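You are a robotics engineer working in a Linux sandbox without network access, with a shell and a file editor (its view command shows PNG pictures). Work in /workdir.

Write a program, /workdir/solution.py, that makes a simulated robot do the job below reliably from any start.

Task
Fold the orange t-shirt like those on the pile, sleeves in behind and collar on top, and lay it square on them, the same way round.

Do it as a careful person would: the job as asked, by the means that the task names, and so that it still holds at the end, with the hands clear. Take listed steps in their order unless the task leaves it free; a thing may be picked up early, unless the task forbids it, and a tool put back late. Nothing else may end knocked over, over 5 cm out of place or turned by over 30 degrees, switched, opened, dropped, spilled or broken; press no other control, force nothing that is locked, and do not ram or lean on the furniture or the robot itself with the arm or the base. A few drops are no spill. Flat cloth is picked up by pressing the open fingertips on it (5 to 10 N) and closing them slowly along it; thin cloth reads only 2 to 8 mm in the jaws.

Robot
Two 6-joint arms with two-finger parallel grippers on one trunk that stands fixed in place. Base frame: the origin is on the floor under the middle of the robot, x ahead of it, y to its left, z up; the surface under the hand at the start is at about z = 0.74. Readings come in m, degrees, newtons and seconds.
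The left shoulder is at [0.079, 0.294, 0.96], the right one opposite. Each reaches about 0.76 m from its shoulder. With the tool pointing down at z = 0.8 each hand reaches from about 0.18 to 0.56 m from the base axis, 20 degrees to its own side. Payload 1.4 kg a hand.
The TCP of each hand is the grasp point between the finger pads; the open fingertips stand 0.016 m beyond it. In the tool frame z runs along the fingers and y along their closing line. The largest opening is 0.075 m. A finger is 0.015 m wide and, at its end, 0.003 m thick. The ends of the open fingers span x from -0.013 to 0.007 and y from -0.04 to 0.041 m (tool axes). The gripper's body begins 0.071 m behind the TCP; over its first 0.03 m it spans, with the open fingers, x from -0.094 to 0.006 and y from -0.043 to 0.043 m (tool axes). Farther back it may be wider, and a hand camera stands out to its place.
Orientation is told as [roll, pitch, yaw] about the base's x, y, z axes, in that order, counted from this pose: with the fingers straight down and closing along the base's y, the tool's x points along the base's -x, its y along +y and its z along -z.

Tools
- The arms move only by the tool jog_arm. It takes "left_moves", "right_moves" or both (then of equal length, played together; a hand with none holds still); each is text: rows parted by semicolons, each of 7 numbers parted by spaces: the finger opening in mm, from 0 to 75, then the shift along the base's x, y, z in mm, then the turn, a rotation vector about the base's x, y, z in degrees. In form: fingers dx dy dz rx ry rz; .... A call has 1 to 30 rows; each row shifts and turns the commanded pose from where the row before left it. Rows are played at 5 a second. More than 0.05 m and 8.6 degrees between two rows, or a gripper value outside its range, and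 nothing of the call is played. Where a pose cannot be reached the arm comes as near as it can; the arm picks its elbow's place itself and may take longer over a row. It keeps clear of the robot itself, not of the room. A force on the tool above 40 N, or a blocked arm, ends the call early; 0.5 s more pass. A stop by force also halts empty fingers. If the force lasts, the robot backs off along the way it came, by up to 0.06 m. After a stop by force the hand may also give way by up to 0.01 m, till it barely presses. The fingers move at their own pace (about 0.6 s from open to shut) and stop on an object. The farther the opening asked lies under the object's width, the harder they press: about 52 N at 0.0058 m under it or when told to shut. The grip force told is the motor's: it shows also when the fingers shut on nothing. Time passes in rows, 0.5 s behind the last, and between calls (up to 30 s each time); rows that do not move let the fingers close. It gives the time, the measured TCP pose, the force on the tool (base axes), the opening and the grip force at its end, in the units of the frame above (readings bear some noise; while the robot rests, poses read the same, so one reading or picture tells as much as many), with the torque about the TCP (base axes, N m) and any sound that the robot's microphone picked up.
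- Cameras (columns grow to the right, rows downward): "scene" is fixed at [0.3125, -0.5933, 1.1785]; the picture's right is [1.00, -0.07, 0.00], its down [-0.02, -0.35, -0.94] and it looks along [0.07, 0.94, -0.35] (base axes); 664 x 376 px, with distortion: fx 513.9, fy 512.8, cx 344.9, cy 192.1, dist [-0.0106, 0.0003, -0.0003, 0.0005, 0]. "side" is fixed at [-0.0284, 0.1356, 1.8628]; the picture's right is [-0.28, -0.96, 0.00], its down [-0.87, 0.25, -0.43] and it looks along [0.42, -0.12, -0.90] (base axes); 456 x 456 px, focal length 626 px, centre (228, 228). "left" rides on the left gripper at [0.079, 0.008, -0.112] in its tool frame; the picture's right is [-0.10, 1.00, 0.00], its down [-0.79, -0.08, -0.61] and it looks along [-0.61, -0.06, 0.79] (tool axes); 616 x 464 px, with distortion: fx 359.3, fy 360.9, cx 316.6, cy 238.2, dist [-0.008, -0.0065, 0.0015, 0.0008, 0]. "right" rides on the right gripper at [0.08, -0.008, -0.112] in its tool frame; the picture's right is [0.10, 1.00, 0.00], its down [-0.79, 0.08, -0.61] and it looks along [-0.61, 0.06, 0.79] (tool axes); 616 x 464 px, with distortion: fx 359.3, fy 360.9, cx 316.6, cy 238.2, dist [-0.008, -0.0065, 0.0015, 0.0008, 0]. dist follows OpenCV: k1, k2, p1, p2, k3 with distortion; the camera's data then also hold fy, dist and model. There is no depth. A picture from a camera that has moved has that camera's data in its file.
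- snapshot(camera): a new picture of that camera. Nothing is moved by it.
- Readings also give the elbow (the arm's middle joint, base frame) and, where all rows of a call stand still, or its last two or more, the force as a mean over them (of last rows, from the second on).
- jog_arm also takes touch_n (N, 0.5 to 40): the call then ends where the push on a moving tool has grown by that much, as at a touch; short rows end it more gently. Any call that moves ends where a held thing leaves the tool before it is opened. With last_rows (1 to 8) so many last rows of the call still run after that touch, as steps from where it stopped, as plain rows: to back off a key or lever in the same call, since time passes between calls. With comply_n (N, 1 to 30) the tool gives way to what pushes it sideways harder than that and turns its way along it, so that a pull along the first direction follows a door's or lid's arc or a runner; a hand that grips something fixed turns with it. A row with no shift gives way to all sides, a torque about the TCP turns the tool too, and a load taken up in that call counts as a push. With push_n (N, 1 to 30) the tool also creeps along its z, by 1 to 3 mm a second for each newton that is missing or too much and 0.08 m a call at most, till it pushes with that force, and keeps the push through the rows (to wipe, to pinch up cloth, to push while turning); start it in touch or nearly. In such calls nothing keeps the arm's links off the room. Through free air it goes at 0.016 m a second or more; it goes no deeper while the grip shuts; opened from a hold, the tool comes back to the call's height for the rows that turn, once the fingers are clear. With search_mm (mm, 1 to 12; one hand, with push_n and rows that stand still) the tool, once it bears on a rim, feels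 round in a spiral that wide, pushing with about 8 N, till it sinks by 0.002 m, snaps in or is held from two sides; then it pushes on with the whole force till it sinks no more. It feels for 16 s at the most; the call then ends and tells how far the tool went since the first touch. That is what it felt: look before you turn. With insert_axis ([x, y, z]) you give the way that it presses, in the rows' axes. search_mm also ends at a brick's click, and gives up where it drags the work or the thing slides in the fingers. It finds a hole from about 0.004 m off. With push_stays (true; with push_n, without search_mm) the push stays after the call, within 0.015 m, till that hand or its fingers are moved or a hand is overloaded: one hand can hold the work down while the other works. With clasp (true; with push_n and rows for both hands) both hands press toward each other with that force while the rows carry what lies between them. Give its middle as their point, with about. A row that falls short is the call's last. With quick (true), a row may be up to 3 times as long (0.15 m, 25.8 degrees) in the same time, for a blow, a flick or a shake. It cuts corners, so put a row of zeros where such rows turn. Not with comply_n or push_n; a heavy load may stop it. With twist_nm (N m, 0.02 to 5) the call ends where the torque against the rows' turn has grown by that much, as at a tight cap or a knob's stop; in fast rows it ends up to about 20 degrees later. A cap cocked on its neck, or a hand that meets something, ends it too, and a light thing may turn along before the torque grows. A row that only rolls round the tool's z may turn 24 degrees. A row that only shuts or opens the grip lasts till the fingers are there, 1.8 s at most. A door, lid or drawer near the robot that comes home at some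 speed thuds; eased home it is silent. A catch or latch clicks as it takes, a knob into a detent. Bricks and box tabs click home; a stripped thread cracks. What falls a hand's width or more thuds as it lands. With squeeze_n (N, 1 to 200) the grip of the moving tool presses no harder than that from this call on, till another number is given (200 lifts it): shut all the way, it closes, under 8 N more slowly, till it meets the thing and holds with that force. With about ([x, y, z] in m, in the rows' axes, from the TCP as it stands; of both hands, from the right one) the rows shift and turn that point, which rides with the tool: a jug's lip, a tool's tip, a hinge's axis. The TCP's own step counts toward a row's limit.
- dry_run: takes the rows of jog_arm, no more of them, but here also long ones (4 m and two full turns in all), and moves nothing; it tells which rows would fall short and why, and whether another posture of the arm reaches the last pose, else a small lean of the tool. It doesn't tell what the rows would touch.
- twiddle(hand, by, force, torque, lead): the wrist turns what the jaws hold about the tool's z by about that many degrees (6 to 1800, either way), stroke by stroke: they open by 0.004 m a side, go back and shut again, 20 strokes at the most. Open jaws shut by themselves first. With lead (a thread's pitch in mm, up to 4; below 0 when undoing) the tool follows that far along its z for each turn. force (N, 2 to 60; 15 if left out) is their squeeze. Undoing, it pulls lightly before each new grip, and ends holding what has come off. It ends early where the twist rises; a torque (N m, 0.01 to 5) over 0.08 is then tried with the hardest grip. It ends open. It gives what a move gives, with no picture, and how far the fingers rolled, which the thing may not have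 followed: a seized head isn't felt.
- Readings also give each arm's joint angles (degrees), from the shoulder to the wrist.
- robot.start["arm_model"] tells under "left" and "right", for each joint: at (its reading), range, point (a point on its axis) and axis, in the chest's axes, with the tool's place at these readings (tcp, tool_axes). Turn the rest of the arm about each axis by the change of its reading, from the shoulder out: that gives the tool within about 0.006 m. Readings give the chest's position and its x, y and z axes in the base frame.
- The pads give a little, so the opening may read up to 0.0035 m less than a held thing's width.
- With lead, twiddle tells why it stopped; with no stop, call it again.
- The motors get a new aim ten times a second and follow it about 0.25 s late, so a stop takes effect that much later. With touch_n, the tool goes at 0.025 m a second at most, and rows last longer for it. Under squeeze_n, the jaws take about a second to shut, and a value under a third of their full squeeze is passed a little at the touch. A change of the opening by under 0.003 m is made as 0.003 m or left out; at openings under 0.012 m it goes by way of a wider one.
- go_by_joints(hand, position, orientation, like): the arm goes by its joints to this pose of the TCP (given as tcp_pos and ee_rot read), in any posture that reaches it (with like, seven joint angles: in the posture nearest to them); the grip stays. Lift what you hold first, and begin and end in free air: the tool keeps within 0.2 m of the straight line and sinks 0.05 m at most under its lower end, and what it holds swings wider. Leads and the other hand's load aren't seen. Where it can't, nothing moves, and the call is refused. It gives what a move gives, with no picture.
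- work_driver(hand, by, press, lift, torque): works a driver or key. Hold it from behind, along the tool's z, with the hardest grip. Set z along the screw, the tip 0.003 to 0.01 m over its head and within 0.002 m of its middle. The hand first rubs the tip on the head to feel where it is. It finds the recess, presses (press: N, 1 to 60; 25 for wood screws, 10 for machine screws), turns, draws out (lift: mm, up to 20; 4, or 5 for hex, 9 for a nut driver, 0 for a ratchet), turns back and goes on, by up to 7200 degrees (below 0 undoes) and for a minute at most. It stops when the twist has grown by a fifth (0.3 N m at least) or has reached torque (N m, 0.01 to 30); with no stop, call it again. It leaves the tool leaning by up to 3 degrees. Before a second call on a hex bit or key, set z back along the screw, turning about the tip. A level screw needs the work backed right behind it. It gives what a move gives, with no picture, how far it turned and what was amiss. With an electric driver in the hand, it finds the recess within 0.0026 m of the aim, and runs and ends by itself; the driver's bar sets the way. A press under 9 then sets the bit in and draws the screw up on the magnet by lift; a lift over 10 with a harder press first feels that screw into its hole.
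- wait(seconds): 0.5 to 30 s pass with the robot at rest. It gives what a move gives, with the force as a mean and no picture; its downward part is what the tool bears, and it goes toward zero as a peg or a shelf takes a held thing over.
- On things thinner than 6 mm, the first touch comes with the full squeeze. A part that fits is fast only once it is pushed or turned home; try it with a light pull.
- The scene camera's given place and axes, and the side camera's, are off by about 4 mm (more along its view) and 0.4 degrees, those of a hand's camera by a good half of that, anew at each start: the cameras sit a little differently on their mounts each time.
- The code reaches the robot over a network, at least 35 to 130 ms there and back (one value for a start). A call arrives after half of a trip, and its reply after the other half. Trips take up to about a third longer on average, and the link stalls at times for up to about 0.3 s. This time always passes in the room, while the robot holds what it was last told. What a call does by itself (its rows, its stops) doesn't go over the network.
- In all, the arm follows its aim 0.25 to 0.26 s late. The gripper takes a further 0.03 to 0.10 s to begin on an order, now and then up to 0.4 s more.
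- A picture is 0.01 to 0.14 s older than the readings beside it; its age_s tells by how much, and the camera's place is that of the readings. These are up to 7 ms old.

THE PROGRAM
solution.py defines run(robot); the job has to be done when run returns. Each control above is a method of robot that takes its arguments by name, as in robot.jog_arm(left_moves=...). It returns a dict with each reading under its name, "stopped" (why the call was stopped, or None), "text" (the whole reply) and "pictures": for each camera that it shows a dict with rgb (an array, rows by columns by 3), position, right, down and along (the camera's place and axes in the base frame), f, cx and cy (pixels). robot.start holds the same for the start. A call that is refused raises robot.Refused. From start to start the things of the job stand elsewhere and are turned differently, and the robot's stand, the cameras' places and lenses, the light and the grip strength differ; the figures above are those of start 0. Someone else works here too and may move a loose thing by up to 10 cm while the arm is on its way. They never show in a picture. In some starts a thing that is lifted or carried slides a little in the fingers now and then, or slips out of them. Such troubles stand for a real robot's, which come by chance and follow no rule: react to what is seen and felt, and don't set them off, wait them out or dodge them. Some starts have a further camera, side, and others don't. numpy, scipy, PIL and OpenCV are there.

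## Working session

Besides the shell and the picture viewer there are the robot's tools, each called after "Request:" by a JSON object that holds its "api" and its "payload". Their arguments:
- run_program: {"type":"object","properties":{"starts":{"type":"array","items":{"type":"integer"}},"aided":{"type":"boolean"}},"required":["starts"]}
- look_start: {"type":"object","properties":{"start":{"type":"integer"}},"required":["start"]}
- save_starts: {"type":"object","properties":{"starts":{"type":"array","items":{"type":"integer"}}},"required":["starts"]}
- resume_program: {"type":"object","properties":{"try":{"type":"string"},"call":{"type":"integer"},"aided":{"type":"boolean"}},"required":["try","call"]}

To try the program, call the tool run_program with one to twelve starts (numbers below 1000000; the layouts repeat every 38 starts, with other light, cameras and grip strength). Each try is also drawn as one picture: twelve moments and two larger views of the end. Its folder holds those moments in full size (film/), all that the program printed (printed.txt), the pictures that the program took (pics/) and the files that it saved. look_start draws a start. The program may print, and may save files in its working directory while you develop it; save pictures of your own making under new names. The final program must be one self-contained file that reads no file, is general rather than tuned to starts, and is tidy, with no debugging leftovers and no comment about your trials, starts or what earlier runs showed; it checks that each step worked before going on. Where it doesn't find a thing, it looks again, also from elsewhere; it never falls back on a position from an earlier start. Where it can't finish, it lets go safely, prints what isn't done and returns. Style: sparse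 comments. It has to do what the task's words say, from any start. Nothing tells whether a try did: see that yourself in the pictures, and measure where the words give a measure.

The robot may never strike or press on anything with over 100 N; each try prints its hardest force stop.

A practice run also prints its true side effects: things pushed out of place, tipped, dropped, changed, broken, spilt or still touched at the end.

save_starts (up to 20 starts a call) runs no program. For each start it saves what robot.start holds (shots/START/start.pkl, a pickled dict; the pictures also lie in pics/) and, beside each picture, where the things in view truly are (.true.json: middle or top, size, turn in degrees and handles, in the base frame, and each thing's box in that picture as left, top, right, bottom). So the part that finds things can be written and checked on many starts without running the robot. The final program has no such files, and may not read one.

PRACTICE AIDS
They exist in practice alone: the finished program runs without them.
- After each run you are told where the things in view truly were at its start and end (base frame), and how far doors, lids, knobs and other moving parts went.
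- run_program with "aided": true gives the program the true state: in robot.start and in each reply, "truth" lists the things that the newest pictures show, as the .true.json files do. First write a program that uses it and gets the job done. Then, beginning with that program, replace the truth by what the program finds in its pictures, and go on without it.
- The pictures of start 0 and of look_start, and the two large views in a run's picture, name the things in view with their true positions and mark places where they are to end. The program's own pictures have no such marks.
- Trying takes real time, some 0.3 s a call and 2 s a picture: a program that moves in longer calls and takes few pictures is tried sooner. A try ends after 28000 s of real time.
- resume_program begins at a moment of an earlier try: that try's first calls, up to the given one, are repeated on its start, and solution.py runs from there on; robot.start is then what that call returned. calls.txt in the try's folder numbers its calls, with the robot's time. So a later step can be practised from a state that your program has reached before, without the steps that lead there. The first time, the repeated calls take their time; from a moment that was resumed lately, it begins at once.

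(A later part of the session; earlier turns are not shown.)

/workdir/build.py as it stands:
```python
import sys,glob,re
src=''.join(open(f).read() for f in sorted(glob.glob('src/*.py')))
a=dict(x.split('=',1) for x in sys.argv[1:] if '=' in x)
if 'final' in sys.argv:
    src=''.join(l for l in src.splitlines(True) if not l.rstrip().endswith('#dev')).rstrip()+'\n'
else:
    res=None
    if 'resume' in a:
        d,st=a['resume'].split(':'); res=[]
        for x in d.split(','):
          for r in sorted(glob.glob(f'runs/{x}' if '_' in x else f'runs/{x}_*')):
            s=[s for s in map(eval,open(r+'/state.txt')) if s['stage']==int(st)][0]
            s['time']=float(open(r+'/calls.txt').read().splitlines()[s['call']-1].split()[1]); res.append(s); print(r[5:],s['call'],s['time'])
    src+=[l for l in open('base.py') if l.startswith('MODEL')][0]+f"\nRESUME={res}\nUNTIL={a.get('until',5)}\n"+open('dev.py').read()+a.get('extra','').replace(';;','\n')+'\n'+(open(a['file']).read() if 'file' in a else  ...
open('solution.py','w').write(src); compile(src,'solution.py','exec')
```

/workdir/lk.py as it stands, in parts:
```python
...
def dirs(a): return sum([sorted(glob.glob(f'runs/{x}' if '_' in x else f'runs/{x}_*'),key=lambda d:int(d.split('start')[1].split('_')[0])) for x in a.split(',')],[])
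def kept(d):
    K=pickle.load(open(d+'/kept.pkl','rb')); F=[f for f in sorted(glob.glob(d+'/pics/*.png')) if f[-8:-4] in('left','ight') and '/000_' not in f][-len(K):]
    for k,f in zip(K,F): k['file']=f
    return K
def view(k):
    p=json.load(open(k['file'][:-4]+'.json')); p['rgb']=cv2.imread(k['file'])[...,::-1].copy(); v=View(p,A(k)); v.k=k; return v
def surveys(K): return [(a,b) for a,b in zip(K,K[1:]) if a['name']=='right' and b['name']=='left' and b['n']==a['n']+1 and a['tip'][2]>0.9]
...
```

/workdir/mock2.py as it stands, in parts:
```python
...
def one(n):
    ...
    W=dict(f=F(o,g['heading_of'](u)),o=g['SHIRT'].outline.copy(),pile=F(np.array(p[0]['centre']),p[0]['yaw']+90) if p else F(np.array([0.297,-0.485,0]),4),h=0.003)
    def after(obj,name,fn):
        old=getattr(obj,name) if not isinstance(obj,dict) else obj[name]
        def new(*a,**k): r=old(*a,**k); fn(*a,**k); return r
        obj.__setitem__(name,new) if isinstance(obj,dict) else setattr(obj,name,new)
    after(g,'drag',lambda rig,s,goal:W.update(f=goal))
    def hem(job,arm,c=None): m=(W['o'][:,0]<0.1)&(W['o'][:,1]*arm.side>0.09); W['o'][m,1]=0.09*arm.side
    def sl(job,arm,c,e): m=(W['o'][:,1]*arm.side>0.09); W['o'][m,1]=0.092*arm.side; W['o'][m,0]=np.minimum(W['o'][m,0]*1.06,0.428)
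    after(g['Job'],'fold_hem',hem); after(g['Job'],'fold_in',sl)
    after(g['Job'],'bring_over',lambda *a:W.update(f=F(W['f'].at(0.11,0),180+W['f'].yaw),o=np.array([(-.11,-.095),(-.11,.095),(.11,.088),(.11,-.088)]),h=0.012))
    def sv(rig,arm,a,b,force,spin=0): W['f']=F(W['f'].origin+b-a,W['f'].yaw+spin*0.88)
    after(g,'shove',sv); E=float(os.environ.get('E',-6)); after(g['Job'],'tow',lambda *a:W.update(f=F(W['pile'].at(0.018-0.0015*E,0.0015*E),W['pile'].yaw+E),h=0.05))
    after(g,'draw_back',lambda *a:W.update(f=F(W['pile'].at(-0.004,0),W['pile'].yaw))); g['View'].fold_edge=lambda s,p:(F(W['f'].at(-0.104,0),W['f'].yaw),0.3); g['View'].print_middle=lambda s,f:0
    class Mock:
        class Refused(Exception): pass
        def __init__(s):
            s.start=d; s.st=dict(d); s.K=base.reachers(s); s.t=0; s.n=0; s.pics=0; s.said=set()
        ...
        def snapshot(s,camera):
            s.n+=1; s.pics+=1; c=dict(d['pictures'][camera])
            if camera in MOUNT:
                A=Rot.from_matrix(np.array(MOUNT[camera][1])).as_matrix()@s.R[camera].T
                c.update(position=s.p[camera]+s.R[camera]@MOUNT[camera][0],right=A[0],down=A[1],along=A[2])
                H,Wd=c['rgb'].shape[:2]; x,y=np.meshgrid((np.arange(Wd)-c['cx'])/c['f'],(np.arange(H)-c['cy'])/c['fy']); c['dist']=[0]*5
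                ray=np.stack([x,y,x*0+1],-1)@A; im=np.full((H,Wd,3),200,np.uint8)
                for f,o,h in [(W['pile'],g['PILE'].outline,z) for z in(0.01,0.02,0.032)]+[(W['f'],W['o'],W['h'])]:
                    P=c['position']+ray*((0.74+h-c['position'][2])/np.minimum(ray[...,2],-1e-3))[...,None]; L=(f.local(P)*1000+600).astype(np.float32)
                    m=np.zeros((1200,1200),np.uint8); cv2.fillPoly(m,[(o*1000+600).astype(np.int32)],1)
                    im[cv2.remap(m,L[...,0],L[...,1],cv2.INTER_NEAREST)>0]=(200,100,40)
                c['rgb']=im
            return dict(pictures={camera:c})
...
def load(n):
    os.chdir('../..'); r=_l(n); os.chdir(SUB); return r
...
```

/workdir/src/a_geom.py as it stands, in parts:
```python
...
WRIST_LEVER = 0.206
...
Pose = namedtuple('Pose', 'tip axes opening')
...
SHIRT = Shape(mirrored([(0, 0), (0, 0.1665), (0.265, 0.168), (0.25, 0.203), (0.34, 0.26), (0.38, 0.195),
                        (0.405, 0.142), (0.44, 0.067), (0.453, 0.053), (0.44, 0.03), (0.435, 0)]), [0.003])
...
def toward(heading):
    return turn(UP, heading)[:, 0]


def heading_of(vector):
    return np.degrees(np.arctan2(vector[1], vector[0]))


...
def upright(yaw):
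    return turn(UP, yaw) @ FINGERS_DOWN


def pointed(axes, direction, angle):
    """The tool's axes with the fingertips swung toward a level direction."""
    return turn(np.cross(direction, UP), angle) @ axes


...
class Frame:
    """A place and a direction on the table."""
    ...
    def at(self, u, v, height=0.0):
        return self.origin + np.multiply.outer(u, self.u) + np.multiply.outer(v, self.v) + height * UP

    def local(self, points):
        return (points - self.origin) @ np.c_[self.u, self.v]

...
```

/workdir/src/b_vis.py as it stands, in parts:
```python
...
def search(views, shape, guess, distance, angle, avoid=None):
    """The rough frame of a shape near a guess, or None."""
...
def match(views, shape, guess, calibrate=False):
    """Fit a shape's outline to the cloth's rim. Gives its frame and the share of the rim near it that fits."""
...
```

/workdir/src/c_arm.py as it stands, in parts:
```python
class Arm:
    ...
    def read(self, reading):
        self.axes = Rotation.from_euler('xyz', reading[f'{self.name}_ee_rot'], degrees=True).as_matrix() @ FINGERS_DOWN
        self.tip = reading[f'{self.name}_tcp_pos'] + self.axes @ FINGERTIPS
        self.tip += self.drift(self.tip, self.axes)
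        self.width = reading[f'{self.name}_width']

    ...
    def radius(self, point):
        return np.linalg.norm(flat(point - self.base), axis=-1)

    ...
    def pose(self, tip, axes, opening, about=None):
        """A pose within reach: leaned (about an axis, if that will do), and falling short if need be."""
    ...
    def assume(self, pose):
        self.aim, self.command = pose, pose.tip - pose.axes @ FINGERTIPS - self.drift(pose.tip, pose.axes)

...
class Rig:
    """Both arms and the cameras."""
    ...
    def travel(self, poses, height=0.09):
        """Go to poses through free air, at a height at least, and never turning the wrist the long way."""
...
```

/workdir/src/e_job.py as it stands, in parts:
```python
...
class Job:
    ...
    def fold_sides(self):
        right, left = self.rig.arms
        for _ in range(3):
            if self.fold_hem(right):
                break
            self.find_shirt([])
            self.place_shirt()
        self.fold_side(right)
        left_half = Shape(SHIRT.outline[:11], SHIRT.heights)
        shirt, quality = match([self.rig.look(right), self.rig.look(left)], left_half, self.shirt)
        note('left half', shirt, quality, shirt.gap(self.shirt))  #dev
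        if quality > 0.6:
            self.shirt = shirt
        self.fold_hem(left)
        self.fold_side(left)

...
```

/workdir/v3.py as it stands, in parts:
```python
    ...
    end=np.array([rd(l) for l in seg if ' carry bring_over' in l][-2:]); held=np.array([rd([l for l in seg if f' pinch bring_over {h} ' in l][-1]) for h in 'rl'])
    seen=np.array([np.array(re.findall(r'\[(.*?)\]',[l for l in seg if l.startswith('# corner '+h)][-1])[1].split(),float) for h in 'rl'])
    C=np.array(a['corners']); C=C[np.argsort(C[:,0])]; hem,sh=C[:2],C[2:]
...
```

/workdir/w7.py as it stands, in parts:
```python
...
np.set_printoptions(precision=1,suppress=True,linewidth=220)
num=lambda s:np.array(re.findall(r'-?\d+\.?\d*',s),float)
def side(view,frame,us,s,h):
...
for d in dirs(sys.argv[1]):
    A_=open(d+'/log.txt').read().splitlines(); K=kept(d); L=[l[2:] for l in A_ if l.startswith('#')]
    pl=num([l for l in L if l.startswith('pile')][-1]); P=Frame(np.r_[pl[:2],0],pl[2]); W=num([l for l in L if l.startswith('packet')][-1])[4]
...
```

View /workdir/tmp/s.png

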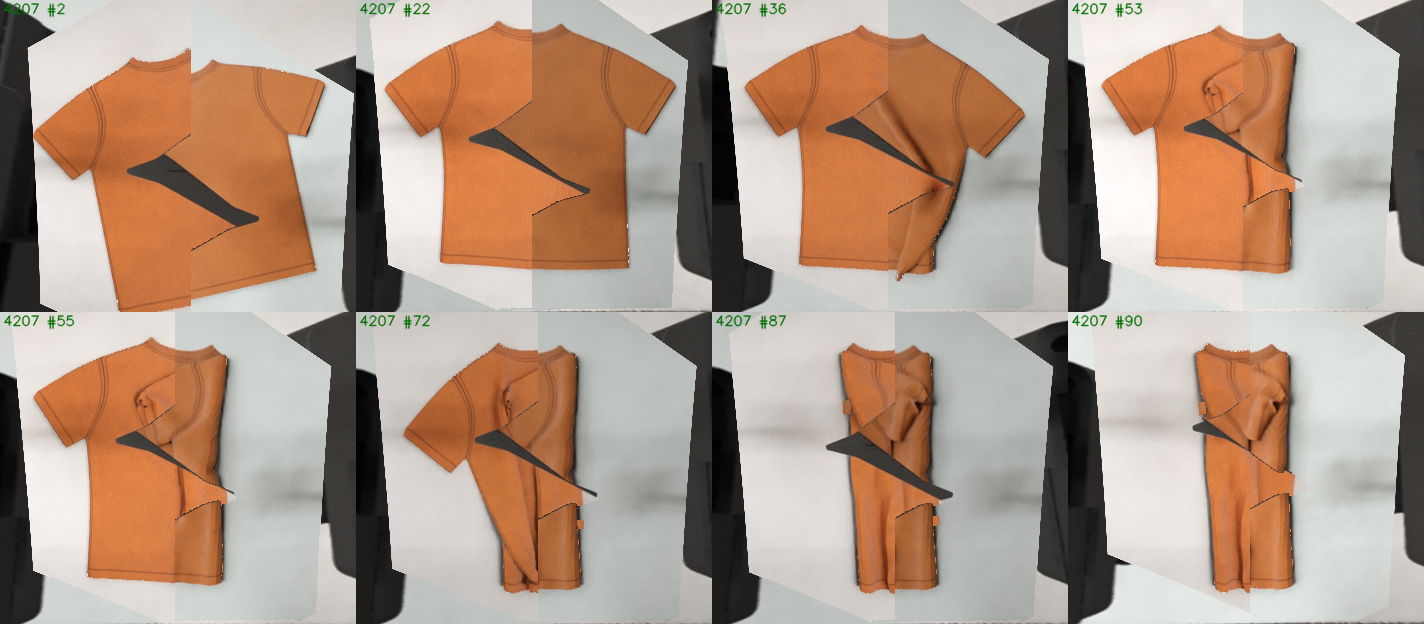

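```bash
cd /workdir; cat > x1.py <<'E'
from lk import *
np.set_printoptions(precision=2,suppress=True,linewidth=200)
d='runs/052_start4207'; S=surveys(kept(d))
for p in S[:2]:
    vs=[view(k) for k in p]; t=[t for t in p[0]['truth'] if 'own_corners' in t][0]; c=np.array(t['own_corners']); o=(c[0]+c[1])/2; T=Frame(o,heading_of(t['neck']-o))
    print(T.origin,T.yaw,T.local(c)*1000,T.local(np.array(t['neck']))*1000)
    for v in vs:
        f,q=match([v],SHIRT,T,True); print(v.arm.name,T.local(f.origin)*1000,f.yaw-T.yaw,q,v.arm.skew)
    vs=[view(k) for k in p]
    r=search(vs,SHIRT,Frame(np.array([0.23,0,0]),2),0.2,45); print('rough',T.local(r.origin)*1000,r.yaw-T.yaw)
    for g in (r,T):
        vs=[view(k) for k in p]
        f,q=match(vs,SHIRT,g,True); print('both',T.local(f.origin)*1000,f.yaw-T.yaw,q,[v.arm.skew for v in vs])
E
python3 x1.py
```

```text
[ 0.21 -0.07  0.74] 11.905662781668342 [[   0.23 -166.12]
 [  -0.23  166.12]
 [ 346.04  252.54]
 [ 345.89 -252.29]] [433.83   0.  ]
right [-5.14 -5.96] 1.3574011341600194 0.9904306220095693 [-3.76 -3.21 -0.08]
left [-8.3  12.04] -1.711557631088212 0.9798994974874372 [-2.96 -0.06 -0.01]
rough [-19.03  -0.59] -0.905662781668342
both [-1.42 -1.46] 0.4964248501781672 0.9926470588235294 [array([-3.79, -3.21,  0.78]), array([-2.94, -0.05, -2.22])]
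both [-1.42 -1.46] 0.49663303903517786 0.9926470588235294 [array([-3.79, -3.21,  0.78]), array([-2.94, -0.05, -2.22])]
[0.24 0.   0.74] 0.8845438927947522 [[  -9.54 -164.37]
 [   9.54  164.37]
 [ 329.91  250.44]
 [ 330.17 -250.63]] [421.05  -0.  ]
right [-13.43   1.98] -0.7294075802009834 0.9223300970873787 [-3.33 -3.28  0.79]
left [-11.97 -10.96] 1.409800057507082 0.6273584905660378 [-2.94 -0.05 -2.22]
rough [-14.88   7.73] -1.8845438927947522
both [-16.51  -2.79] 0.10337210850682843 0.7727272727272727 [array([-3.79, -3.21,  0.78]), array([-2.94, -0.05, -2.22])]
both [-16.51  -2.79] 0.10419604310511987 0.7727272727272727 [array([-3.79, -3.21,  0.78]), array([-2.94, -0.05, -2.22])]
```

```bash
cd /workdir; cat > x2.py <<'E'
from lk import *
import re
np.set_printoptions(precision=0,suppress=True,linewidth=220)
num=lambda s:np.array(re.findall(r'-?\d+\.?\d*',s),float)
R=[]
for d in dirs(sys.argv[1]):
    L=[l[2:] for l in open(d+'/log.txt').read().splitlines() if l.startswith('#')]
    sh=num([l for l in L if l.startswith('shirt')][-1]); pr=num([l for l in L if l.startswith('profile right')][-1]); pl=num([l for l in L if l.startswith('profile left')][-1])
    lh=num([l for l in L if l.startswith('left half')][-1]); st=num([l for l in L if l.startswith('strip')][0]); pk=num([l for l in L if l.startswith('packet')][-1])
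    print(d[5:].replace('_start',':').ljust(9),'q %.2f %.2f'%(sh[3],lh[3]),'sk',sh[4:10].round(0),'R',pr[:5]*1000,'L',pl[:5]*1000,'dv %3.0f'%((lh[1]-sh[1])*1000),'strip %.0f pk %.0f'%(st[4]*1000,pk[4]*1000))
    R.append(np.r_[pr[:5],pl[:5],st[4],pk[4]]*1000)
print(np.mean(R,0));print(np.std(R,0))
E
python3 x2.py 049,051,052
```

```text
049:3040  q 0.97 0.89 sk [-4. -3.  0.  1.  2.  2.] R [81. 80. 78. 74. 74.] L [ 93. 100. 103. 101. 105.] dv  -8 strip 170 pk 191
049:3048  q 0.93 0.88 sk [ 0.  0. -1.  2.  2.  0.] R [85. 87. 90. 89. 98.] L [95. 93. 96. 96. 99.] dv -13 strip 173 pk 185
049:3049  q 0.95 0.89 sk [-8.  0. -4.  4.  0. -3.] R [92. 85. 83. 83. 85.] L [89. 96. 93. 99. 99.] dv -16 strip 163 pk 179
049:3050  q 0.94 0.89 sk [-5.  0.  1.  0.  1.  0.] R [92. 92. 88. 87. 92.] L [92. 90. 89. 93. 96.] dv -11 strip 171 pk 178
049:3051  q 0.98 0.87 sk [ 0. -1.  1.  1.  1. -1.] R [89. 88. 84. 87. 96.] L [75. 81. 84. 89. 95.] dv -14 strip 161 pk 187
049:3052  q 0.92 0.82 sk [-1.  2. -0. -2.  4.  3.] R [92. 93. 92. 89. 90.] L [82. 85. 88. 91. 94.] dv  -9 strip 177 pk 185
049:3054  q 0.99 0.87 sk [-0. -1. -0.  3.  2.  1.] R [87. 84. 84. 86. 91.] L [92. 92. 90. 92. 94.] dv  -7 strip 175 pk 197
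049:3058  q 0.99 0.88 sk [-2. -1.  3.  1. -0. -2.] R [80. 83. 86. 83. 92.] L [90. 92. 93. 96. 98.] dv  -6 strip 173 pk 195
049:3070  q 0.99 0.85 sk [-6. -2. -1. -3. -0. -1.] R [86. 82. 74. 83. 96.] L [89. 88. 92. 91. 92.] dv -14 strip 161 pk 173
049:3074  q 0.99 0.90 sk [-0. -0.  1. -2.  1.  1.] R [98. 99. 98. 92. 96.] L [85. 88. 94. 90. 89.] dv -12 strip 177 pk 194
049:3075  q 0.99 0.91 sk [-1. -2.  2.  2. -1.  2.] R [83. 81. 82. 85. 94.] L [81. 88. 90. 90. 97.] dv -12 strip 164 pk 184
049:3077  q 0.94 0.88 sk [-1. -1.  0.  5.  3.  3.] R [91. 91. 88. 87. 88.] L [ 97. 101. 102. 101. 101.] dv -12 strip 178 pk 202
051:3800  q 0.97 0.90 sk [-4. -3. -0.  1.  2.  0.] R [86. 88. 88. 85. 81.] L [ 92.  98. 100.  99. 108.] dv  -8 strip 175 pk 190
051:3806  q 0.93 0.87 sk [ 1. -1. -2.  1. -0.  4.] R [ 94. 102.  98.  94.  98.] L [91. 93. 94. 97. 99.] dv -16 strip 181 pk 196
051:3807  q 0.88 0.85 sk [-2.  1. -2.  0.  0. -0.] R [87. 88. 84. 83. 85.] L [88. 90. 94. 92. 96.] dv -14 strip 165 pk 171
051:3808  q 0.96 0.91 sk [-0.  1. -2.  2.  2.  0.] R [86. 88. 90. 87. 93.] L [94. 98. 98. 94. 92.] dv  -8 strip 184 pk 200
051:3809  q 0.96 0.92 sk [-8.  0. -3.  4.  1. -2.] R [84. 83. 84. 84. 85.] L [ 92.  97. 103.  99. 101.] dv  -9 strip 176 pk 177
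051:3813  q 0.85 0.86 sk [-4. -0. -5.  2. -1. -1.] R [82. 65. 58. 63. 69.] L [85. 91. 97. 95. 96.] dv -16 strip 148 pk 177
051:3815  q 0.84 0.83 sk [ 3. -3.  2. -0. -1.  2.] R [ 88.  91.  88.  95. 108.] L [93. 88. 96. 92. 97.] dv -18 strip 172 pk 183
051:3821  q 0.85 0.81 sk [ 1.  1.  1. -4.  2.  0.] R [89. 92. 84. 88. 95.] L [73. 76. 78. 78. 80.] dv -14 strip 154 pk 165
051:3827  q 0.78 0.76 sk [-4. -3.  1. -3.  1. -2.] R [ 88.  93.  84.  87. 101.] L [ 86.  89.  94.  97. 102.] dv -12 strip 173 pk 184
051:3834  q 0.97 0.88 sk [ 0.  0.  1. -2.  0.  2.] R [81. 73. 78. 81. 89.] L [93. 94. 96. 94. 98.] dv -11 strip 163 pk 183
051:3835  q 0.99 0.94 sk [-1. -2.  2.  2. -1.  2.] R [83. 86. 86. 86. 93.] L [ 87.  92.  92. 100. 102.] dv -12 strip 174 pk 194
051:3837  q 0.96 0.90 sk [-1. -1. -0.  5.  3.  2.] R [ 93.  97. 100.  98.  92.] L [95. 96. 98. 94. 90.] dv -14 strip 184 pk 202
052:4181  q 0.99 0.94 sk [-2. -1.  3.  0.  0.  1.] R [82. 86. 88. 86. 86.] L [90. 92. 94. 96. 98.] dv  -7 strip 174 pk 186
052:4182  q 0.99 0.89 sk [ 4. -1.  2. -2.  0.  0.] R [84. 96. 90. 90. 94.] L [74. 79. 80. 83. 88.] dv -13 strip 163 pk 193
052:4183  q 0.99 0.88 sk [ 2. -1.  2.  2.  1.  0.] R [86. 89. 92. 88. 93.] L [86. 89. 92. 93. 99.] dv -13 strip 172 pk 191
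052:4184  q 0.98 0.88 sk [1. 1. 5. 3. 2. 7.] R [85. 82. 86. 84. 89.] L [100. 103. 104. 104. 108.] dv -15 strip 179 pk 203
052:4185  q 0.98 0.84 sk [-7. -2.  0.  1. -2.  1.] R [86. 83. 80. 81. 90.] L [87. 92. 98. 97. 95.] dv -15 strip 171 pk 185
052:4195  q 0.85 0.83 sk [ 3. -3.  2. -1. -1.  2.] R [ 83.  88.  90.  94. 109.] L [88. 93. 96. 94. 97.] dv -18 strip 174 pk 187
052:4196  q 0.91 0.85 sk [-4. -3. -4. -0.  1.  2.] R [83. 78. 74. 80. 91.] L [78. 84. 86. 89. 92.] dv  -5 strip 158 pk 183
052:4197  q 0.99 0.90 sk [-1.  0. -2.  3.  0.  1.] R [89. 92. 94. 86. 91.] L [ 92.  96. 103. 101. 103.] dv  -8 strip 182 pk 199
052:4201  q 0.83 0.81 sk [ 1.  1.  1. -4.  2.  0.] R [88. 89. 84. 83. 88.] L [84. 81. 82. 79. 76.] dv -24 strip 150 pk 171
052:4205  q 0.98 0.89 sk [ 3.  2.  1.  0. -2.  3.] R [83. 89. 90. 88. 89.] L [86. 89. 92. 87. 88.] dv -13 strip 169 pk 189
052:4207  q 0.77 0.70 sk [-4. -3.  1. -3. -0. -2.] R [79. 80. 76. 80. 93.] L [66. 67. 76. 77. 91.] dv  -6 strip 153 pk 168
052:4215  q 0.99 0.92 sk [-1. -2.  2.  2. -1.  2.] R [84. 86. 84. 76. 76.] L [83. 83. 88. 88. 91.] dv -13 strip 163 pk 186
[ 86.  87.  85.  85.  91.  87.  90.  93.  93.  96. 169. 186.]
[ 4.  7.  8.  6.  8.  7.  7.  7.  6.  7.  9. 10.]
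```

```bash
cd /workdir; cat > x3.py <<'E'
from lk import *
import re
np.set_printoptions(precision=0,suppress=True,linewidth=220)
num=lambda s:np.array(re.findall(r'-?\d+\.?\d*',s),float)
R=[]
for d in dirs(sys.argv[1]):
    L=[l[2:] for l in open(d+'/log.txt').read().splitlines() if l.startswith('#')]
    S={int(l.split()[1]):eval(l[l.index('{'):]) for l in L if l.startswith('STAGE')}
    sh=num([l for l in L if l.startswith('shirt')][-1]); pr=num([l for l in L if l.startswith('profile right')][-1]); pl=num([l for l in L if l.startswith('profile left')][-1])
    lh=num([l for l in L if l.startswith('left half')][-1]); st=num([l for l in L if l.startswith('strip')][0]); pk=num([l for l in L if l.startswith('packet')][-1])
    F=Frame(np.r_[lh[:2],0],lh[2]); C=F.local(np.array(S[2]['corners']))*1000; C=np.array([C[(C@k).argmax()] for k in ([-1,-1],[-1,1],[1,1],[1,-1])])
    O=F.local(np.array(S[2]['own_corners']))*1000; N=F.local(np.array(S[2]['neck']))*1000
    o1=np.array(S[1]['own_corners']); T=Frame(o1[:2].mean(0),heading_of(S[1]['neck']-o1[:2].mean(0))); ln=T.local(np.array(S[1]['neck']))[0]*1000
    r=np.r_[sh[3]*100,ln,sh[4:10],C[:,1],O[:,1],N[1],pr[1:3].mean()*1000+(lh[1]-sh[1])*1000,pl[1:3].mean()*1000,st[4]*1000,pk[4]*1000]
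    R.append(r)
    if len(sys.argv)>2: print(d[5:].replace('_start',':').ljust(9),r[:2],r[2:8],r[8:12],r[12:16],r[16:])
R=np.array(R); names='q len rp rr rz lp lr lz C_hr C_hl C_sl C_sr O_hr O_hl O_sl O_sr neck R L strip pk'.split()
for j in range(8,len(names)):
    M=np.c_[np.ones(len(R)),R[:,1]-434,R[:,2:8]]; co=np.linalg.lstsq(M,R[:,j],rcond=None)[0]
    print(names[j].ljust(6),'%5.0f %4.1f -> %4.1f'%(R[:,j].mean(),R[:,j].std(),(R[:,j]-M@co).std()),' '.join('%5.1f'%c for c in co[1:]))
E
python3 x3.py 049,051,052 1
```

```text
049:3040  [ 97. 425.] [-4. -3.  0.  1.  2.  2.] [-54.  95.  98. -63.] [  4.  26. -37.  75.] [  7.  71. 102. 170. 191.]
049:3048  [ 93. 430.] [ 0.  0. -1.  2.  2.  0.] [-71.  89. 111. -65.] [  1.  27. -40.  59.] [ 24.  76.  94. 173. 185.]
049:3049  [ 95. 429.] [-8.  0. -4.  4.  0. -3.] [-57. 101. 108. -55.] [  9.  32. -39.  83.] [ 17.  68.  94. 163. 179.]
049:3050  [ 94. 427.] [-5.  0.  1.  0.  1.  0.] [-62.  93.  96. -72.] [  2.  20. -55.  66.] [  9.  79.  90. 171. 178.]
049:3051  [ 98. 430.] [ 0. -1.  1.  1.  1. -1.] [-66.  80. 101. -77.] [ -2.  21. -55.  58.] [ 13.  72.  82. 161. 187.]
049:3052  [ 92. 428.] [-1.  2. -0. -2.  4.  3.] [-79.  79. 102. -69.] [ -6.  10. -53.  77.] [ 12.  84.  86. 177. 185.]
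049:3054  [ 99. 431.] [-0. -1. -0.  3.  2.  1.] [-71.  95. 108. -72.] [-11.  34. -46.  78.] [ 18.  77.  91. 175. 197.]
049:3058  [ 99. 430.] [-2. -1.  3.  1. -0. -2.] [-67.  91. 102. -72.] [  5.  20. -51.  65.] [ 10.  78.  92. 173. 195.]
049:3070  [ 99. 432.] [-6. -2. -1. -3. -0. -1.] [-60.  86.  88. -74.] [ 16.  26. -63.  81.] [  6.  64.  90. 161. 173.]
049:3074  [ 99. 432.] [-0. -0.  1. -2.  1.  1.] [-75.  86.  86. -83.] [-13.  15. -53.  64.] [  8.  86.  91. 177. 194.]
049:3075  [ 99. 431.] [-1. -2.  2.  2. -1.  2.] [-63.  96.  99. -70.] [ -0.  28. -53.  68.] [ 12.  70.  89. 164. 184.]
049:3077  [ 94. 429.] [-1. -1.  0.  5.  3.  3.] [-72.  91. 113. -73.] [ -2.  37. -30.  68.] [ 15.  78. 102. 178. 202.]
051:3800  [ 97. 428.] [-4. -3. -0.  1.  2.  0.] [-54.  93. 102. -73.] [ 16.  26. -45.  79.] [  7.  80.  99. 175. 190.]
051:3806  [ 93. 425.] [ 1. -1. -2.  1. -0.  4.] [-74.  89.  93. -81.] [-11.  22. -53.  56.] [ 11.  84.  94. 181. 196.]
051:3807  [ 88. 427.] [-2.  1. -2.  0.  0. -0.] [-65.  87. 100. -63.] [ 11.  11. -49.  88.] [ 18.  72.  92. 165. 171.]
051:3808  [ 96. 429.] [-0.  1. -2.  2.  2.  0.] [-70.  93. 101. -81.] [ -3.  32. -44.  56.] [  9.  81.  98. 184. 200.]
051:3809  [ 96. 429.] [-8.  0. -3.  4.  1. -2.] [-56.  97. 111. -63.] [ 13.  24. -34.  49.] [ 18.  74. 100. 176. 177.]
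051:3813  [ 85. 424.] [-4. -0. -5.  2. -1. -1.] [-64.  90.  97. -65.] [ 12.  26. -49.  89.] [ 15.  46.  94. 148. 177.]
051:3815  [ 84. 424.] [ 3. -3.  2. -0. -1.  2.] [-72.  82.  98. -79.] [-11.  17. -55.  70.] [ 11.  72.  92. 172. 183.]
051:3821  [ 85. 425.] [ 1.  1.  1. -4.  2.  0.] [-76.  72.  91. -67.] [ -9.   2. -73.  75.] [ 20.  74.  77. 154. 165.]
051:3827  [ 78. 422.] [-4. -3.  1. -3.  1. -2.] [-75.  82.  96. -75.] [ -1.  14. -54.  79.] [ 15.  76.  92. 173. 184.]
051:3834  [ 97. 429.] [ 0.  0.  1. -2.  0.  2.] [-58.  93.  99. -70.] [ -8.  18. -56.  70.] [ 10.  64.  95. 163. 183.]
051:3835  [ 99. 431.] [-1. -2.  2.  2. -1.  2.] [-62.  98. 100. -81.] [ -6.  32. -44.  74.] [  8.  74.  92. 174. 194.]
051:3837  [ 96. 430.] [-1. -1. -0.  5.  3.  2.] [-68.  96.  99. -80.] [ -0.  34. -46.  51.] [  9.  84.  97. 184. 202.]
052:4181  [ 99. 430.] [-2. -1.  3.  0.  0.  1.] [-62.  93.  94. -78.] [ 11.  22. -48.  56.] [  2.  80.  93. 174. 186.]
052:4182  [ 99. 430.] [ 4. -1.  2. -2.  0.  0.] [-75.  75.  91. -87.] [-14.  10. -65.  49.] [ 10.  80.  80. 163. 193.]
052:4183  [ 99. 432.] [ 2. -1.  2.  2.  1.  0.] [-69.  89. 100. -79.] [-10.  23. -50.  71.] [ 12.  78.  90. 172. 191.]
052:4184  [ 98. 433.] [1. 1. 5. 3. 2. 7.] [-69.  94. 104. -79.] [ -7.  35. -34.  60.] [  3.  69. 104. 179. 203.]
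052:4185  [ 98. 429.] [-7. -2.  0.  1. -2.  1.] [-54.  90.  95. -75.] [ 15.  30. -55.  81.] [  4.  66.  95. 171. 185.]
052:4195  [ 85. 424.] [ 3. -3.  2. -1. -1.  2.] [-72.  85.  97. -82.] [ -7.  15. -59.  62.] [ 15.  71.  94. 174. 187.]
052:4196  [ 91. 428.] [-4. -3. -4. -0.  1.  2.] [-69.  83.  87. -75.] [ -4.  15. -60.  68.] [  6.  71.  85. 158. 183.]
052:4197  [ 99. 433.] [-1.  0. -2.  3.  0.  1.] [-70.  97. 107. -73.] [ -8.  33. -39.  61.] [ 15.  85. 100. 182. 199.]
052:4201  [ 83. 424.] [ 1.  1.  1. -4.  2.  0.] [-66.  79.  95. -64.] [ -3.  -3. -67.  80.] [ 18.  62.  82. 150. 171.]
052:4205  [ 98. 430.] [ 3.  2.  1.  0. -2.  3.] [-74.  84.  92. -77.] [ -3.  19. -63.  69.] [ 15.  76.  90. 169. 189.]
052:4207  [ 77. 421.] [-4. -3.  1. -3. -0. -2.] [-70.  65.  92. -67.] [  2.   4. -71.  36.] [ 15.  72.  72. 153. 168.]
052:4215  [100. 431.] [-1. -2.  2.  2. -1.  2.] [-66.  88.  88. -74.] [ -1.  27. -55.  81.] [  6.  72.  85. 163. 186.]
C_hr     -67  6.7 ->  4.6   0.2  -1.6  -0.3   0.5   0.4  -0.7   0.2
C_hl      88  7.7 ->  4.4   0.5  -0.8   0.3   0.2   1.9  -0.3   0.6
C_sl      98  6.7 ->  4.1  -0.5   0.2   1.1   0.4   2.3   1.4  -1.1
C_sr     -73  6.9 ->  4.5  -0.9  -1.0   1.9  -0.2   0.4   0.3  -0.7
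O_hr      -1  8.6 ->  4.9  -0.3  -2.3   0.7   0.5   0.4  -1.0  -0.3
O_hl      22  9.6 ->  3.7   0.8  -0.5  -1.1  -0.0   2.6  -0.1   0.8
O_sl     -51 10.2 ->  5.1  -0.1  -0.6   0.4   0.3   3.2   1.9   0.5
O_sr      68 12.0 -> 11.2   0.1  -1.3   0.8  -0.9  -1.1  -1.1   1.1
neck      12  5.1 ->  3.1  -0.7   1.0   1.2  -0.6   0.7   0.1  -1.6
R         74  7.7 ->  6.6   0.6   0.6  -0.5   0.3   0.2   2.3  -0.3
L         92  6.9 ->  4.7  -0.1  -0.7   0.2   0.0   1.6   0.2   1.3
strip    169  9.2 ->  7.0   0.3   0.0  -0.3   0.6   1.6   1.6   1.1
pk       186  9.7 ->  5.5   0.8   1.0  -1.6   0.3   1.9   1.5   1.0
```

```bash
cd /workdir; cat > x4.py <<'E'
from lk import *
import re
np.set_printoptions(precision=0,suppress=True,linewidth=220)
num=lambda s:np.array(re.findall(r'-?\d+\.?\d*',s),float)
R=[]
for d in dirs(sys.argv[1]):
    A_=open(d+'/log.txt').read().splitlines(); L=[l[2:] for l in A_ if l.startswith('#')]; K=kept(d)
    if not any(l.startswith('left half') for l in L) or not any(l.startswith('shirt') for l in L): continue
    sh=num([l for l in L if l.startswith('shirt')][-1]); sk={'r':sh[4:7],'l':sh[7:10]}; seen=set(); corner=None; F=Frame(np.r_[sh[:2],0],sh[2])
    for l in A_:
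        if l.startswith('# corner') and 'None' not in l: corner=num(l)[3:6]
        if l.startswith('# left half'): x=num(l); F=Frame(np.r_[x[:2],0],x[2])
        w=l.split()
        if len(w)>4 and w[2]=='carry' and w[3] in('fold_hem','fold_in') and (w[3],w[4]) not in seen:
            seen.add((w[3],w[4])); n=int(w[0]); x=num(l[l.index('['):]); tip=x[:3]+x[3:6]/1000
            idx={('fold_hem','r'):0,('fold_hem','l'):1,('fold_in','r'):2,('fold_in','l'):3}[w[3],w[4]]
            tr=lambda k:[t for t in k['truth'] if 'own_corners' in t][0]
            def own(t,ref):
                c=np.array(t['own_corners']); return c[ref]
            bef=tr([k for k in K if k['n']<n-3 and k['tip'][2]>0.78][-1]); aft=tr([k for k in K if k['n']>n and k['tip'][2]>0.9][0])
            ref=np.linalg.norm(np.array(bef['own_corners'])-corner,axis=1).argmin()
            R.append(np.r_[idx,sk[w[4]],(corner-own(bef,ref))[:2]*1000,(own(aft,ref)-tip)[:2]*1000,x[3:6]])
R=np.array(R)
for idx,nm in enumerate(['hemR','hemL','slvR','slvL']):
    r=R[R[:,0]==idx]; M=np.c_[np.ones(len(r)),r[:,1:4]]
    for j,n in zip(range(4,11),['seen-true x','seen-true y','land-tip x','land-tip y','errx','erry','errz']):
        co=np.linalg.lstsq(M,r[:,j],rcond=None)[0]; print(nm,len(r),n.ljust(12),'%5.1f %4.1f -> %4.1f'%(co[0],r[:,j].std(),(r[:,j]-M@co).std()),' '.join('%5.1f'%c for c in co[1:]))
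E
python3 x4.py 048,049,051,052
```

```text
hemR 48 seen-true x   -2.5  2.3 ->  2.0  -0.2  -0.3   0.4
hemR 48 seen-true y    3.6  5.1 ->  1.7   1.5   1.2  -0.3
hemR 48 land-tip x   -10.7  6.1 ->  4.4   1.5   0.3  -0.6
hemR 48 land-tip y    -0.6 10.6 ->  6.8  -2.9   0.1   0.4
hemR 48 errx           1.8  1.0 ->  1.0  -0.0   0.1   0.0
hemR 48 erry           3.2  1.2 ->  1.0   0.2   0.1  -0.0
hemR 48 errz           3.6  1.3 ->  1.3  -0.1   0.1  -0.1
hemL 48 seen-true x   -1.8  1.9 ->  1.9  -0.1   0.1   0.1
hemL 48 seen-true y   -5.8  4.1 ->  2.1  -1.4   0.7  -0.2
hemL 48 land-tip x    -7.7  5.3 ->  3.5   1.5  -1.4  -0.3
hemL 48 land-tip y    -0.4  7.7 ->  5.5   1.9   0.6   1.2
hemL 48 errx           2.4  1.2 ->  1.0   0.0  -0.1  -0.3
hemL 48 erry          -2.9  1.1 ->  1.0  -0.1  -0.2  -0.1
hemL 48 errz           2.7  1.0 ->  1.0  -0.1  -0.1   0.1
slvR 48 seen-true x   -9.2  2.7 ->  2.7  -0.1   0.1   0.2
slvR 48 seen-true y   -4.6  2.0 ->  1.6   0.5  -0.3  -0.1
slvR 48 land-tip x     5.7  3.8 ->  3.0   0.7  -1.1  -0.2
slvR 48 land-tip y     4.7  8.7 ->  5.3  -2.3   0.8  -0.3
slvR 48 errx          -2.6  2.8 ->  2.7  -0.1   0.3   0.0
slvR 48 erry           0.3  3.3 ->  3.1   0.1   0.3   0.3
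slvR 48 errz           6.2  6.2 ->  5.9   0.2   0.5   0.7
slvL 48 seen-true x   -8.5  2.4 ->  2.2   0.4   0.1  -0.1
slvL 48 seen-true y    1.5  2.0 ->  2.0  -0.1  -0.0   0.0
slvL 48 land-tip x     7.0  3.3 ->  3.0  -0.2   0.8  -0.4
slvL 48 land-tip y    -4.4  9.8 ->  5.5   3.3   1.8   0.2
slvL 48 errx          -2.6  2.4 ->  2.4  -0.1   0.1   0.0
slvL 48 erry          -0.5  2.7 ->  2.6  -0.0  -0.2  -0.4
slvL 48 errz           6.3  4.5 ->  4.4   0.0   0.5   0.3
```

```bash
cd /workdir; cat > x5.py <<'E'
from lk import *
import re
np.set_printoptions(precision=2,suppress=True,linewidth=220)
num=lambda s:np.array(re.findall(r'-?\d+\.?\d*',s),float)
D=[]
for d in dirs(sys.argv[1]):
    A_=open(d+'/log.txt').read().splitlines(); L=[l[2:] for l in A_ if l.startswith('#')]; K=kept(d)
    if not any(l.startswith('left half') for l in L) or not any(l.startswith('shirt') for l in L): continue
    sh=num([l for l in L if l.startswith('shirt')][-1]); sk={'r':sh[4:7],'l':sh[7:10]}; seen=set(); corner=None; tips={}; cur=0
    st={h[0]:np.array(json.load(open(f'{d}/pics/000_{h}.json'))['position']) for h in('left','right')}
    tr=lambda k:np.array([t for t in k['truth'] if 'own_corners' in t][0]['own_corners'])
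    def add(kind,h,tip,e):
        s=1 if h=='r' else -1; M=np.array([1,s]); b=heading_of((tip[:2]*M)-[0.06,-0.3]); b0=heading_of((st[h][:2]+[0.08,0])*M-[0.06,-0.3])
        D.append((kind,np.r_[b,b0,sk[h]*[1,s,s],e[:2]*M*1000,np.linalg.norm(tip[:2]*M-[0.06,-0.3])]))
    for l in A_:
        w=l.split()
        if l[0].isdigit(): x=num(l[l.index('['):]); tips[w[4]]=x[:3]+x[3:6]/1000; cur=int(w[0])
        if l.startswith(('# pile','# close')) and 'err' in l and num(l)[3]>0.85:
            x=num(l); add(w[1],'r',tips['r'],-Frame(np.zeros(3),x[2]).at(*x[4:6]/1000))
        if l.startswith('# corner') and 'None' not in l:
            corner=num(l)[3:6]; k=[k for k in K if k['n']>cur][0]; c=tr(k); ref=np.linalg.norm(c-corner,axis=1).argmin()
            if len(seen)<4 and np.linalg.norm(c[ref]-corner)<0.03: add('seen hem' if ref<2 else 'seen slv',w[2][0],tips[w[2][0]],c[ref]-corner)
        if len(w)>4 and w[2]=='carry' and w[3] in('fold_hem','fold_in') and (w[3],w[4]) not in seen:
            seen.add((w[3],w[4])); add('land '+w[3],w[4],tips[w[4]],tr([k for k in K if k['n']>cur and k['tip'][2]>0.9][0])[ref]-tips[w[4]])
for kind in dict.fromkeys(k for k,_ in D):
    r=np.array([x for k,x in D if k==kind]); b=np.radians(r[:,0]); out=np.c_[np.cos(b),np.sin(b)]
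    M=np.c_[np.ones(len(r)),r[:,2:5]]; co=np.linalg.lstsq(M,r[:,5:7],rcond=None)[0]
    print(kind.ljust(14),len(r),'b %.0f r %.2f'%(r[:,0].mean(),r[:,7].mean()),'const',co[0],'s0',co[1],'pred',3.6*([1,0]-out.mean(0)),'s1',co[2],'s2',co[3],'sd',r[:,5:7].std(0),(r[:,5:7]-M@co).std(0))
    for nm,ref in (('0',np.array([1,0])),('start',np.c_[np.cos(np.radians(r[:,1])),np.sin(np.radians(r[:,1]))])):
        print('      ',nm,(r[:,5:7]-3.6*r[:,2:3]*(ref-out)).std(0),end='')
    print()
E
python3 x5.py 048,049,051,052
```

```text
pile           141 b -26 r 0.34 const [-3.37  2.02] s0 [0.57 2.  ] pred [0.42 1.56] s1 [-0.62  0.1 ] s2 [-0.02 -0.2 ] sd [4.   6.58] [3.56 3.3 ]
       0 [3.71 3.57]       start [4.07 4.64]
seen hem       97 b 37 r 0.24 const [ 2.11 -4.71] s0 [ 0.09 -1.61] pred [ 0.72 -2.14] s1 [ 0.28 -0.85] s2 [-0.13  0.32] sd [2.11 5.36] [2.02 2.29]
       0 [2.58 3.  ]       start [2.53 4.67]
land fold_hem  96 b 55 r 0.34 const [-9.4  0.2] s0 [ 1.55 -2.55] pred [ 1.51 -2.93] s1 [0.8  0.34] s2 [-0.16  0.68] sd [6.25 9.72] [4.22 6.41]
       0 [4.31 6.69]       start [5.04 7.44]
seen slv       98 b 10 r 0.47 const [8.52 3.43] s0 [-0.18 -0.5 ] pred [ 0.05 -0.6 ] s1 [-0.    0.36] s2 [-0.04  0.03] sd [2.62 2.6 ] [2.57 2.12]
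       0 [2.63 2.19]       start [3.14 5.07]
land fold_in   96 b 35 r 0.62 const [5.87 3.99] s0 [ 0.35 -2.83] pred [ 0.66 -2.08] s1 [-0.88  1.43] s2 [0.22 0.21] sd [3.74 9.97] [3.29 5.53]
       0 [3.65 6.3 ]       start [3.81 9.37]
close          47 b -30 r 0.38 const [-3.62  4.62] s0 [0.36 1.95] pred [0.54 1.77] s1 [-0.25  0.47] s2 [0.06 0.17] sd [2.93 6.32] [2.7  2.21]
       0 [2.86 2.6 ]       start [3.1  3.99]
```

```bash
cd /workdir; cp -r src src_052; cat > t_dry.py <<'E'
def run(robot):
    rig = Rig(robot); arm = rig.right
    rig.travel({arm: arm.pose(np.array([0.33, -0.45, 0.9]), upright(-85), 0.03)})
    home = arm.aim; shown = []
    def ok(tip, axes):
        row = arm.row(Pose(tip, axes, 0.035)); arm.assume(home)
        t = robot.dry_run(right_moves=row)['text']
        if len(shown) < 2 and (('body' in t) == len(shown)): shown.append(t); print(t[:300])
        return 'body' if 'body' in t else 'other' if 'short by' in t else ''
    for z in (0.77, 0.82):
        for lean in (0, 10, 20):
            out = []
            for y in (-0.36, -0.40, -0.44, -0.48):
                axes = pointed(upright(-85), toward(5), lean); lo, hi, why = 0.14, 0.30, ''
                for _ in range(5):
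                    x = (lo + hi) / 2; r = ok(np.array([x, y, z]), axes)
                    if r: lo, why = x, r
                    else: hi = x
                tip = np.array([hi, y, z]); w = tip - WRIST_LEVER * axes[:, 2]
                out.append(f'y{y} x{hi:.3f} rw{arm.radius(w):.3f} {why[:1]}')
            print(z, lean, ' | '.join(out))
E
python3 build.py file=t_dry.py
```

```text
(no output)
```

Request:
{"api": "run_program", "payload": {"starts": [27]}}

```text
start 27: the program crashed; ended at 3 s after 1 calls; force stops 0; side effects: none; picture: runs/053_start27/film.png
truly, at the start (base frame, m): orange t-shirt middle [0.435, -0.018, 0.742], its own corners (two of the hem, then the upper outer ends) [[0.243, -0.228, 0.742], [0.174, 0.097, 0.742], [0.495, 0.253, 0.743], [0.599, -0.241, 0.743]], the middle of its top edge [0.633, 0.024, 0.742], 100% lying open; folded orange t-shirt middle [0.297, -0.485, 0.771], turned -86.0 degrees; folded orange t-shirt middle [0.309, -0.479, 0.75], turned -89.0 degrees
truly, at the end (base frame, m): orange t-shirt middle [0.435, -0.018, 0.742], its own corners (two of the hem, then the upper outer ends) [[0.243, -0.228, 0.742], [0.174, 0.097, 0.742], [0.495, 0.253, 0.743], [0.599, -0.241, 0.743]], the middle of its top edge [0.633, 0.024, 0.742], 100% lying open; folded orange t-shirt middle [0.297, -0.485, 0.771], turned -86.0 degrees; folded orange t-shirt middle [0.309, -0.479, 0.75], turned -89.0 degrees
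Traceback (most recent call last):
  File "solution.py", line 1133, in run
    rig.travel({arm: arm.pose(np.array([0.33, -0.45, 0.9]), upright(-85), 0.03)})
    ~~~~~~~~~~^^^^^^^^^^^^^^^^^^^^^^^^^^^^^^^^^^^^^^^^^^^^^^^^^^^^^^^^^^^^^^^^^^^
  File "solution.py", line 502, in travel
    if not (self.play(paths) or self.go(poses)):
            ~~~~~~~~~^^^^^^^
  File "solution.py", line 472, in play
    trace(self, paths, reply)  #dev
    ~~~~~^^^^^^^^^^^^^^^^^^^^
  File "solution.py", line 1068, in trace
    print(LAST['n'], r['time_s'], *who, arm.name[0], fmt(arm.aim.tip), 'err', ((arm.tip - arm.aim.tip) * 1000).round().astype(int), np.round(r[arm.name + '_ee_rot']).astype(int), 'F', np.round(r[arm.name + '_contact_force']).astype(int), 'w', arm.width, file=f)
          ~~~~^^^^^
KeyError: 'n'
```

```bash
cd /workdir; sed -i 's/^    rig = Rig(robot); arm/    robot = Counted(robot); rig = Rig(robot); arm/' t_dry.py; python3 build.py file=t_dry.py
```

```text
(no output)
```

Request:
{"api": "run_program", "payload": {"starts": [27], "aided": true}}

```text
start 27: the program ran to its end; ended at 16 s after 121 calls; force stops 0; side effects: none; picture: runs/054_start27/film.png
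truly, at the start (base frame, m): orange t-shirt middle [0.435, -0.018, 0.742], its own corners (two of the hem, then the upper outer ends) [[0.243, -0.228, 0.742], [0.174, 0.097, 0.742], [0.495, 0.253, 0.743], [0.599, -0.241, 0.743]], the middle of its top edge [0.633, 0.024, 0.742], 100% lying open; folded orange t-shirt middle [0.297, -0.485, 0.771], turned -86.0 degrees; folded orange t-shirt middle [0.309, -0.479, 0.75], turned -89.0 degrees
truly, at the end (base frame, m): orange t-shirt middle [0.435, -0.018, 0.742], its own corners (two of the hem, then the upper outer ends) [[0.243, -0.228, 0.742], [0.174, 0.097, 0.742], [0.495, 0.253, 0.743], [0.599, -0.241, 0.743]], the middle of its top edge [0.633, 0.024, 0.742], 100% lying open; folded orange t-shirt middle [0.297, -0.485, 0.771], turned -86.0 degrees; folded orange t-shirt middle [0.309, -0.479, 0.75], turned -89.0 degrees
every row is in reach
right hand would fall short: row 1 (row 1: the arm would meet the robot's body; short by 0.034 m and 0.0 degrees; no clear posture reaches the last pose from here)
0.77 0 y-0.36 x0.205 rw0.157 b | y-0.4 x0.205 rw0.176 b | y-0.44 x0.195 rw0.194 b | y-0.48 x0.145 rw0.199 
0.77 10 y-0.36 x0.225 rw0.144 b | y-0.4 x0.225 rw0.165 b | y-0.44 x0.165 rw0.159 b | y-0.48 x0.145 rw0.190 
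0.77 20 y-0.36 x0.240 rw0.128 b | y-0.4 x0.240 rw0.153 b | y-0.44 x0.170 rw0.151 b | y-0.48 x0.145 rw0.187 
0.82 0 y-0.36 x0.190 rw0.143 b | y-0.4 x0.190 rw0.164 b | y-0.44 x0.185 rw0.188 b | y-0.48 x0.145 rw0.199 
0.82 10 y-0.36 x0.200 rw0.122 b | y-0.4 x0.200 rw0.147 b | y-0.44 x0.195 rw0.174 b | y-0.48 x0.145 rw0.190 
0.82 20 y-0.36 x0.210 rw0.104 b | y-0.4 x0.210 rw0.133 b | y-0.44 x0.195 rw0.160 b | y-0.48 x0.145 rw0.187
```

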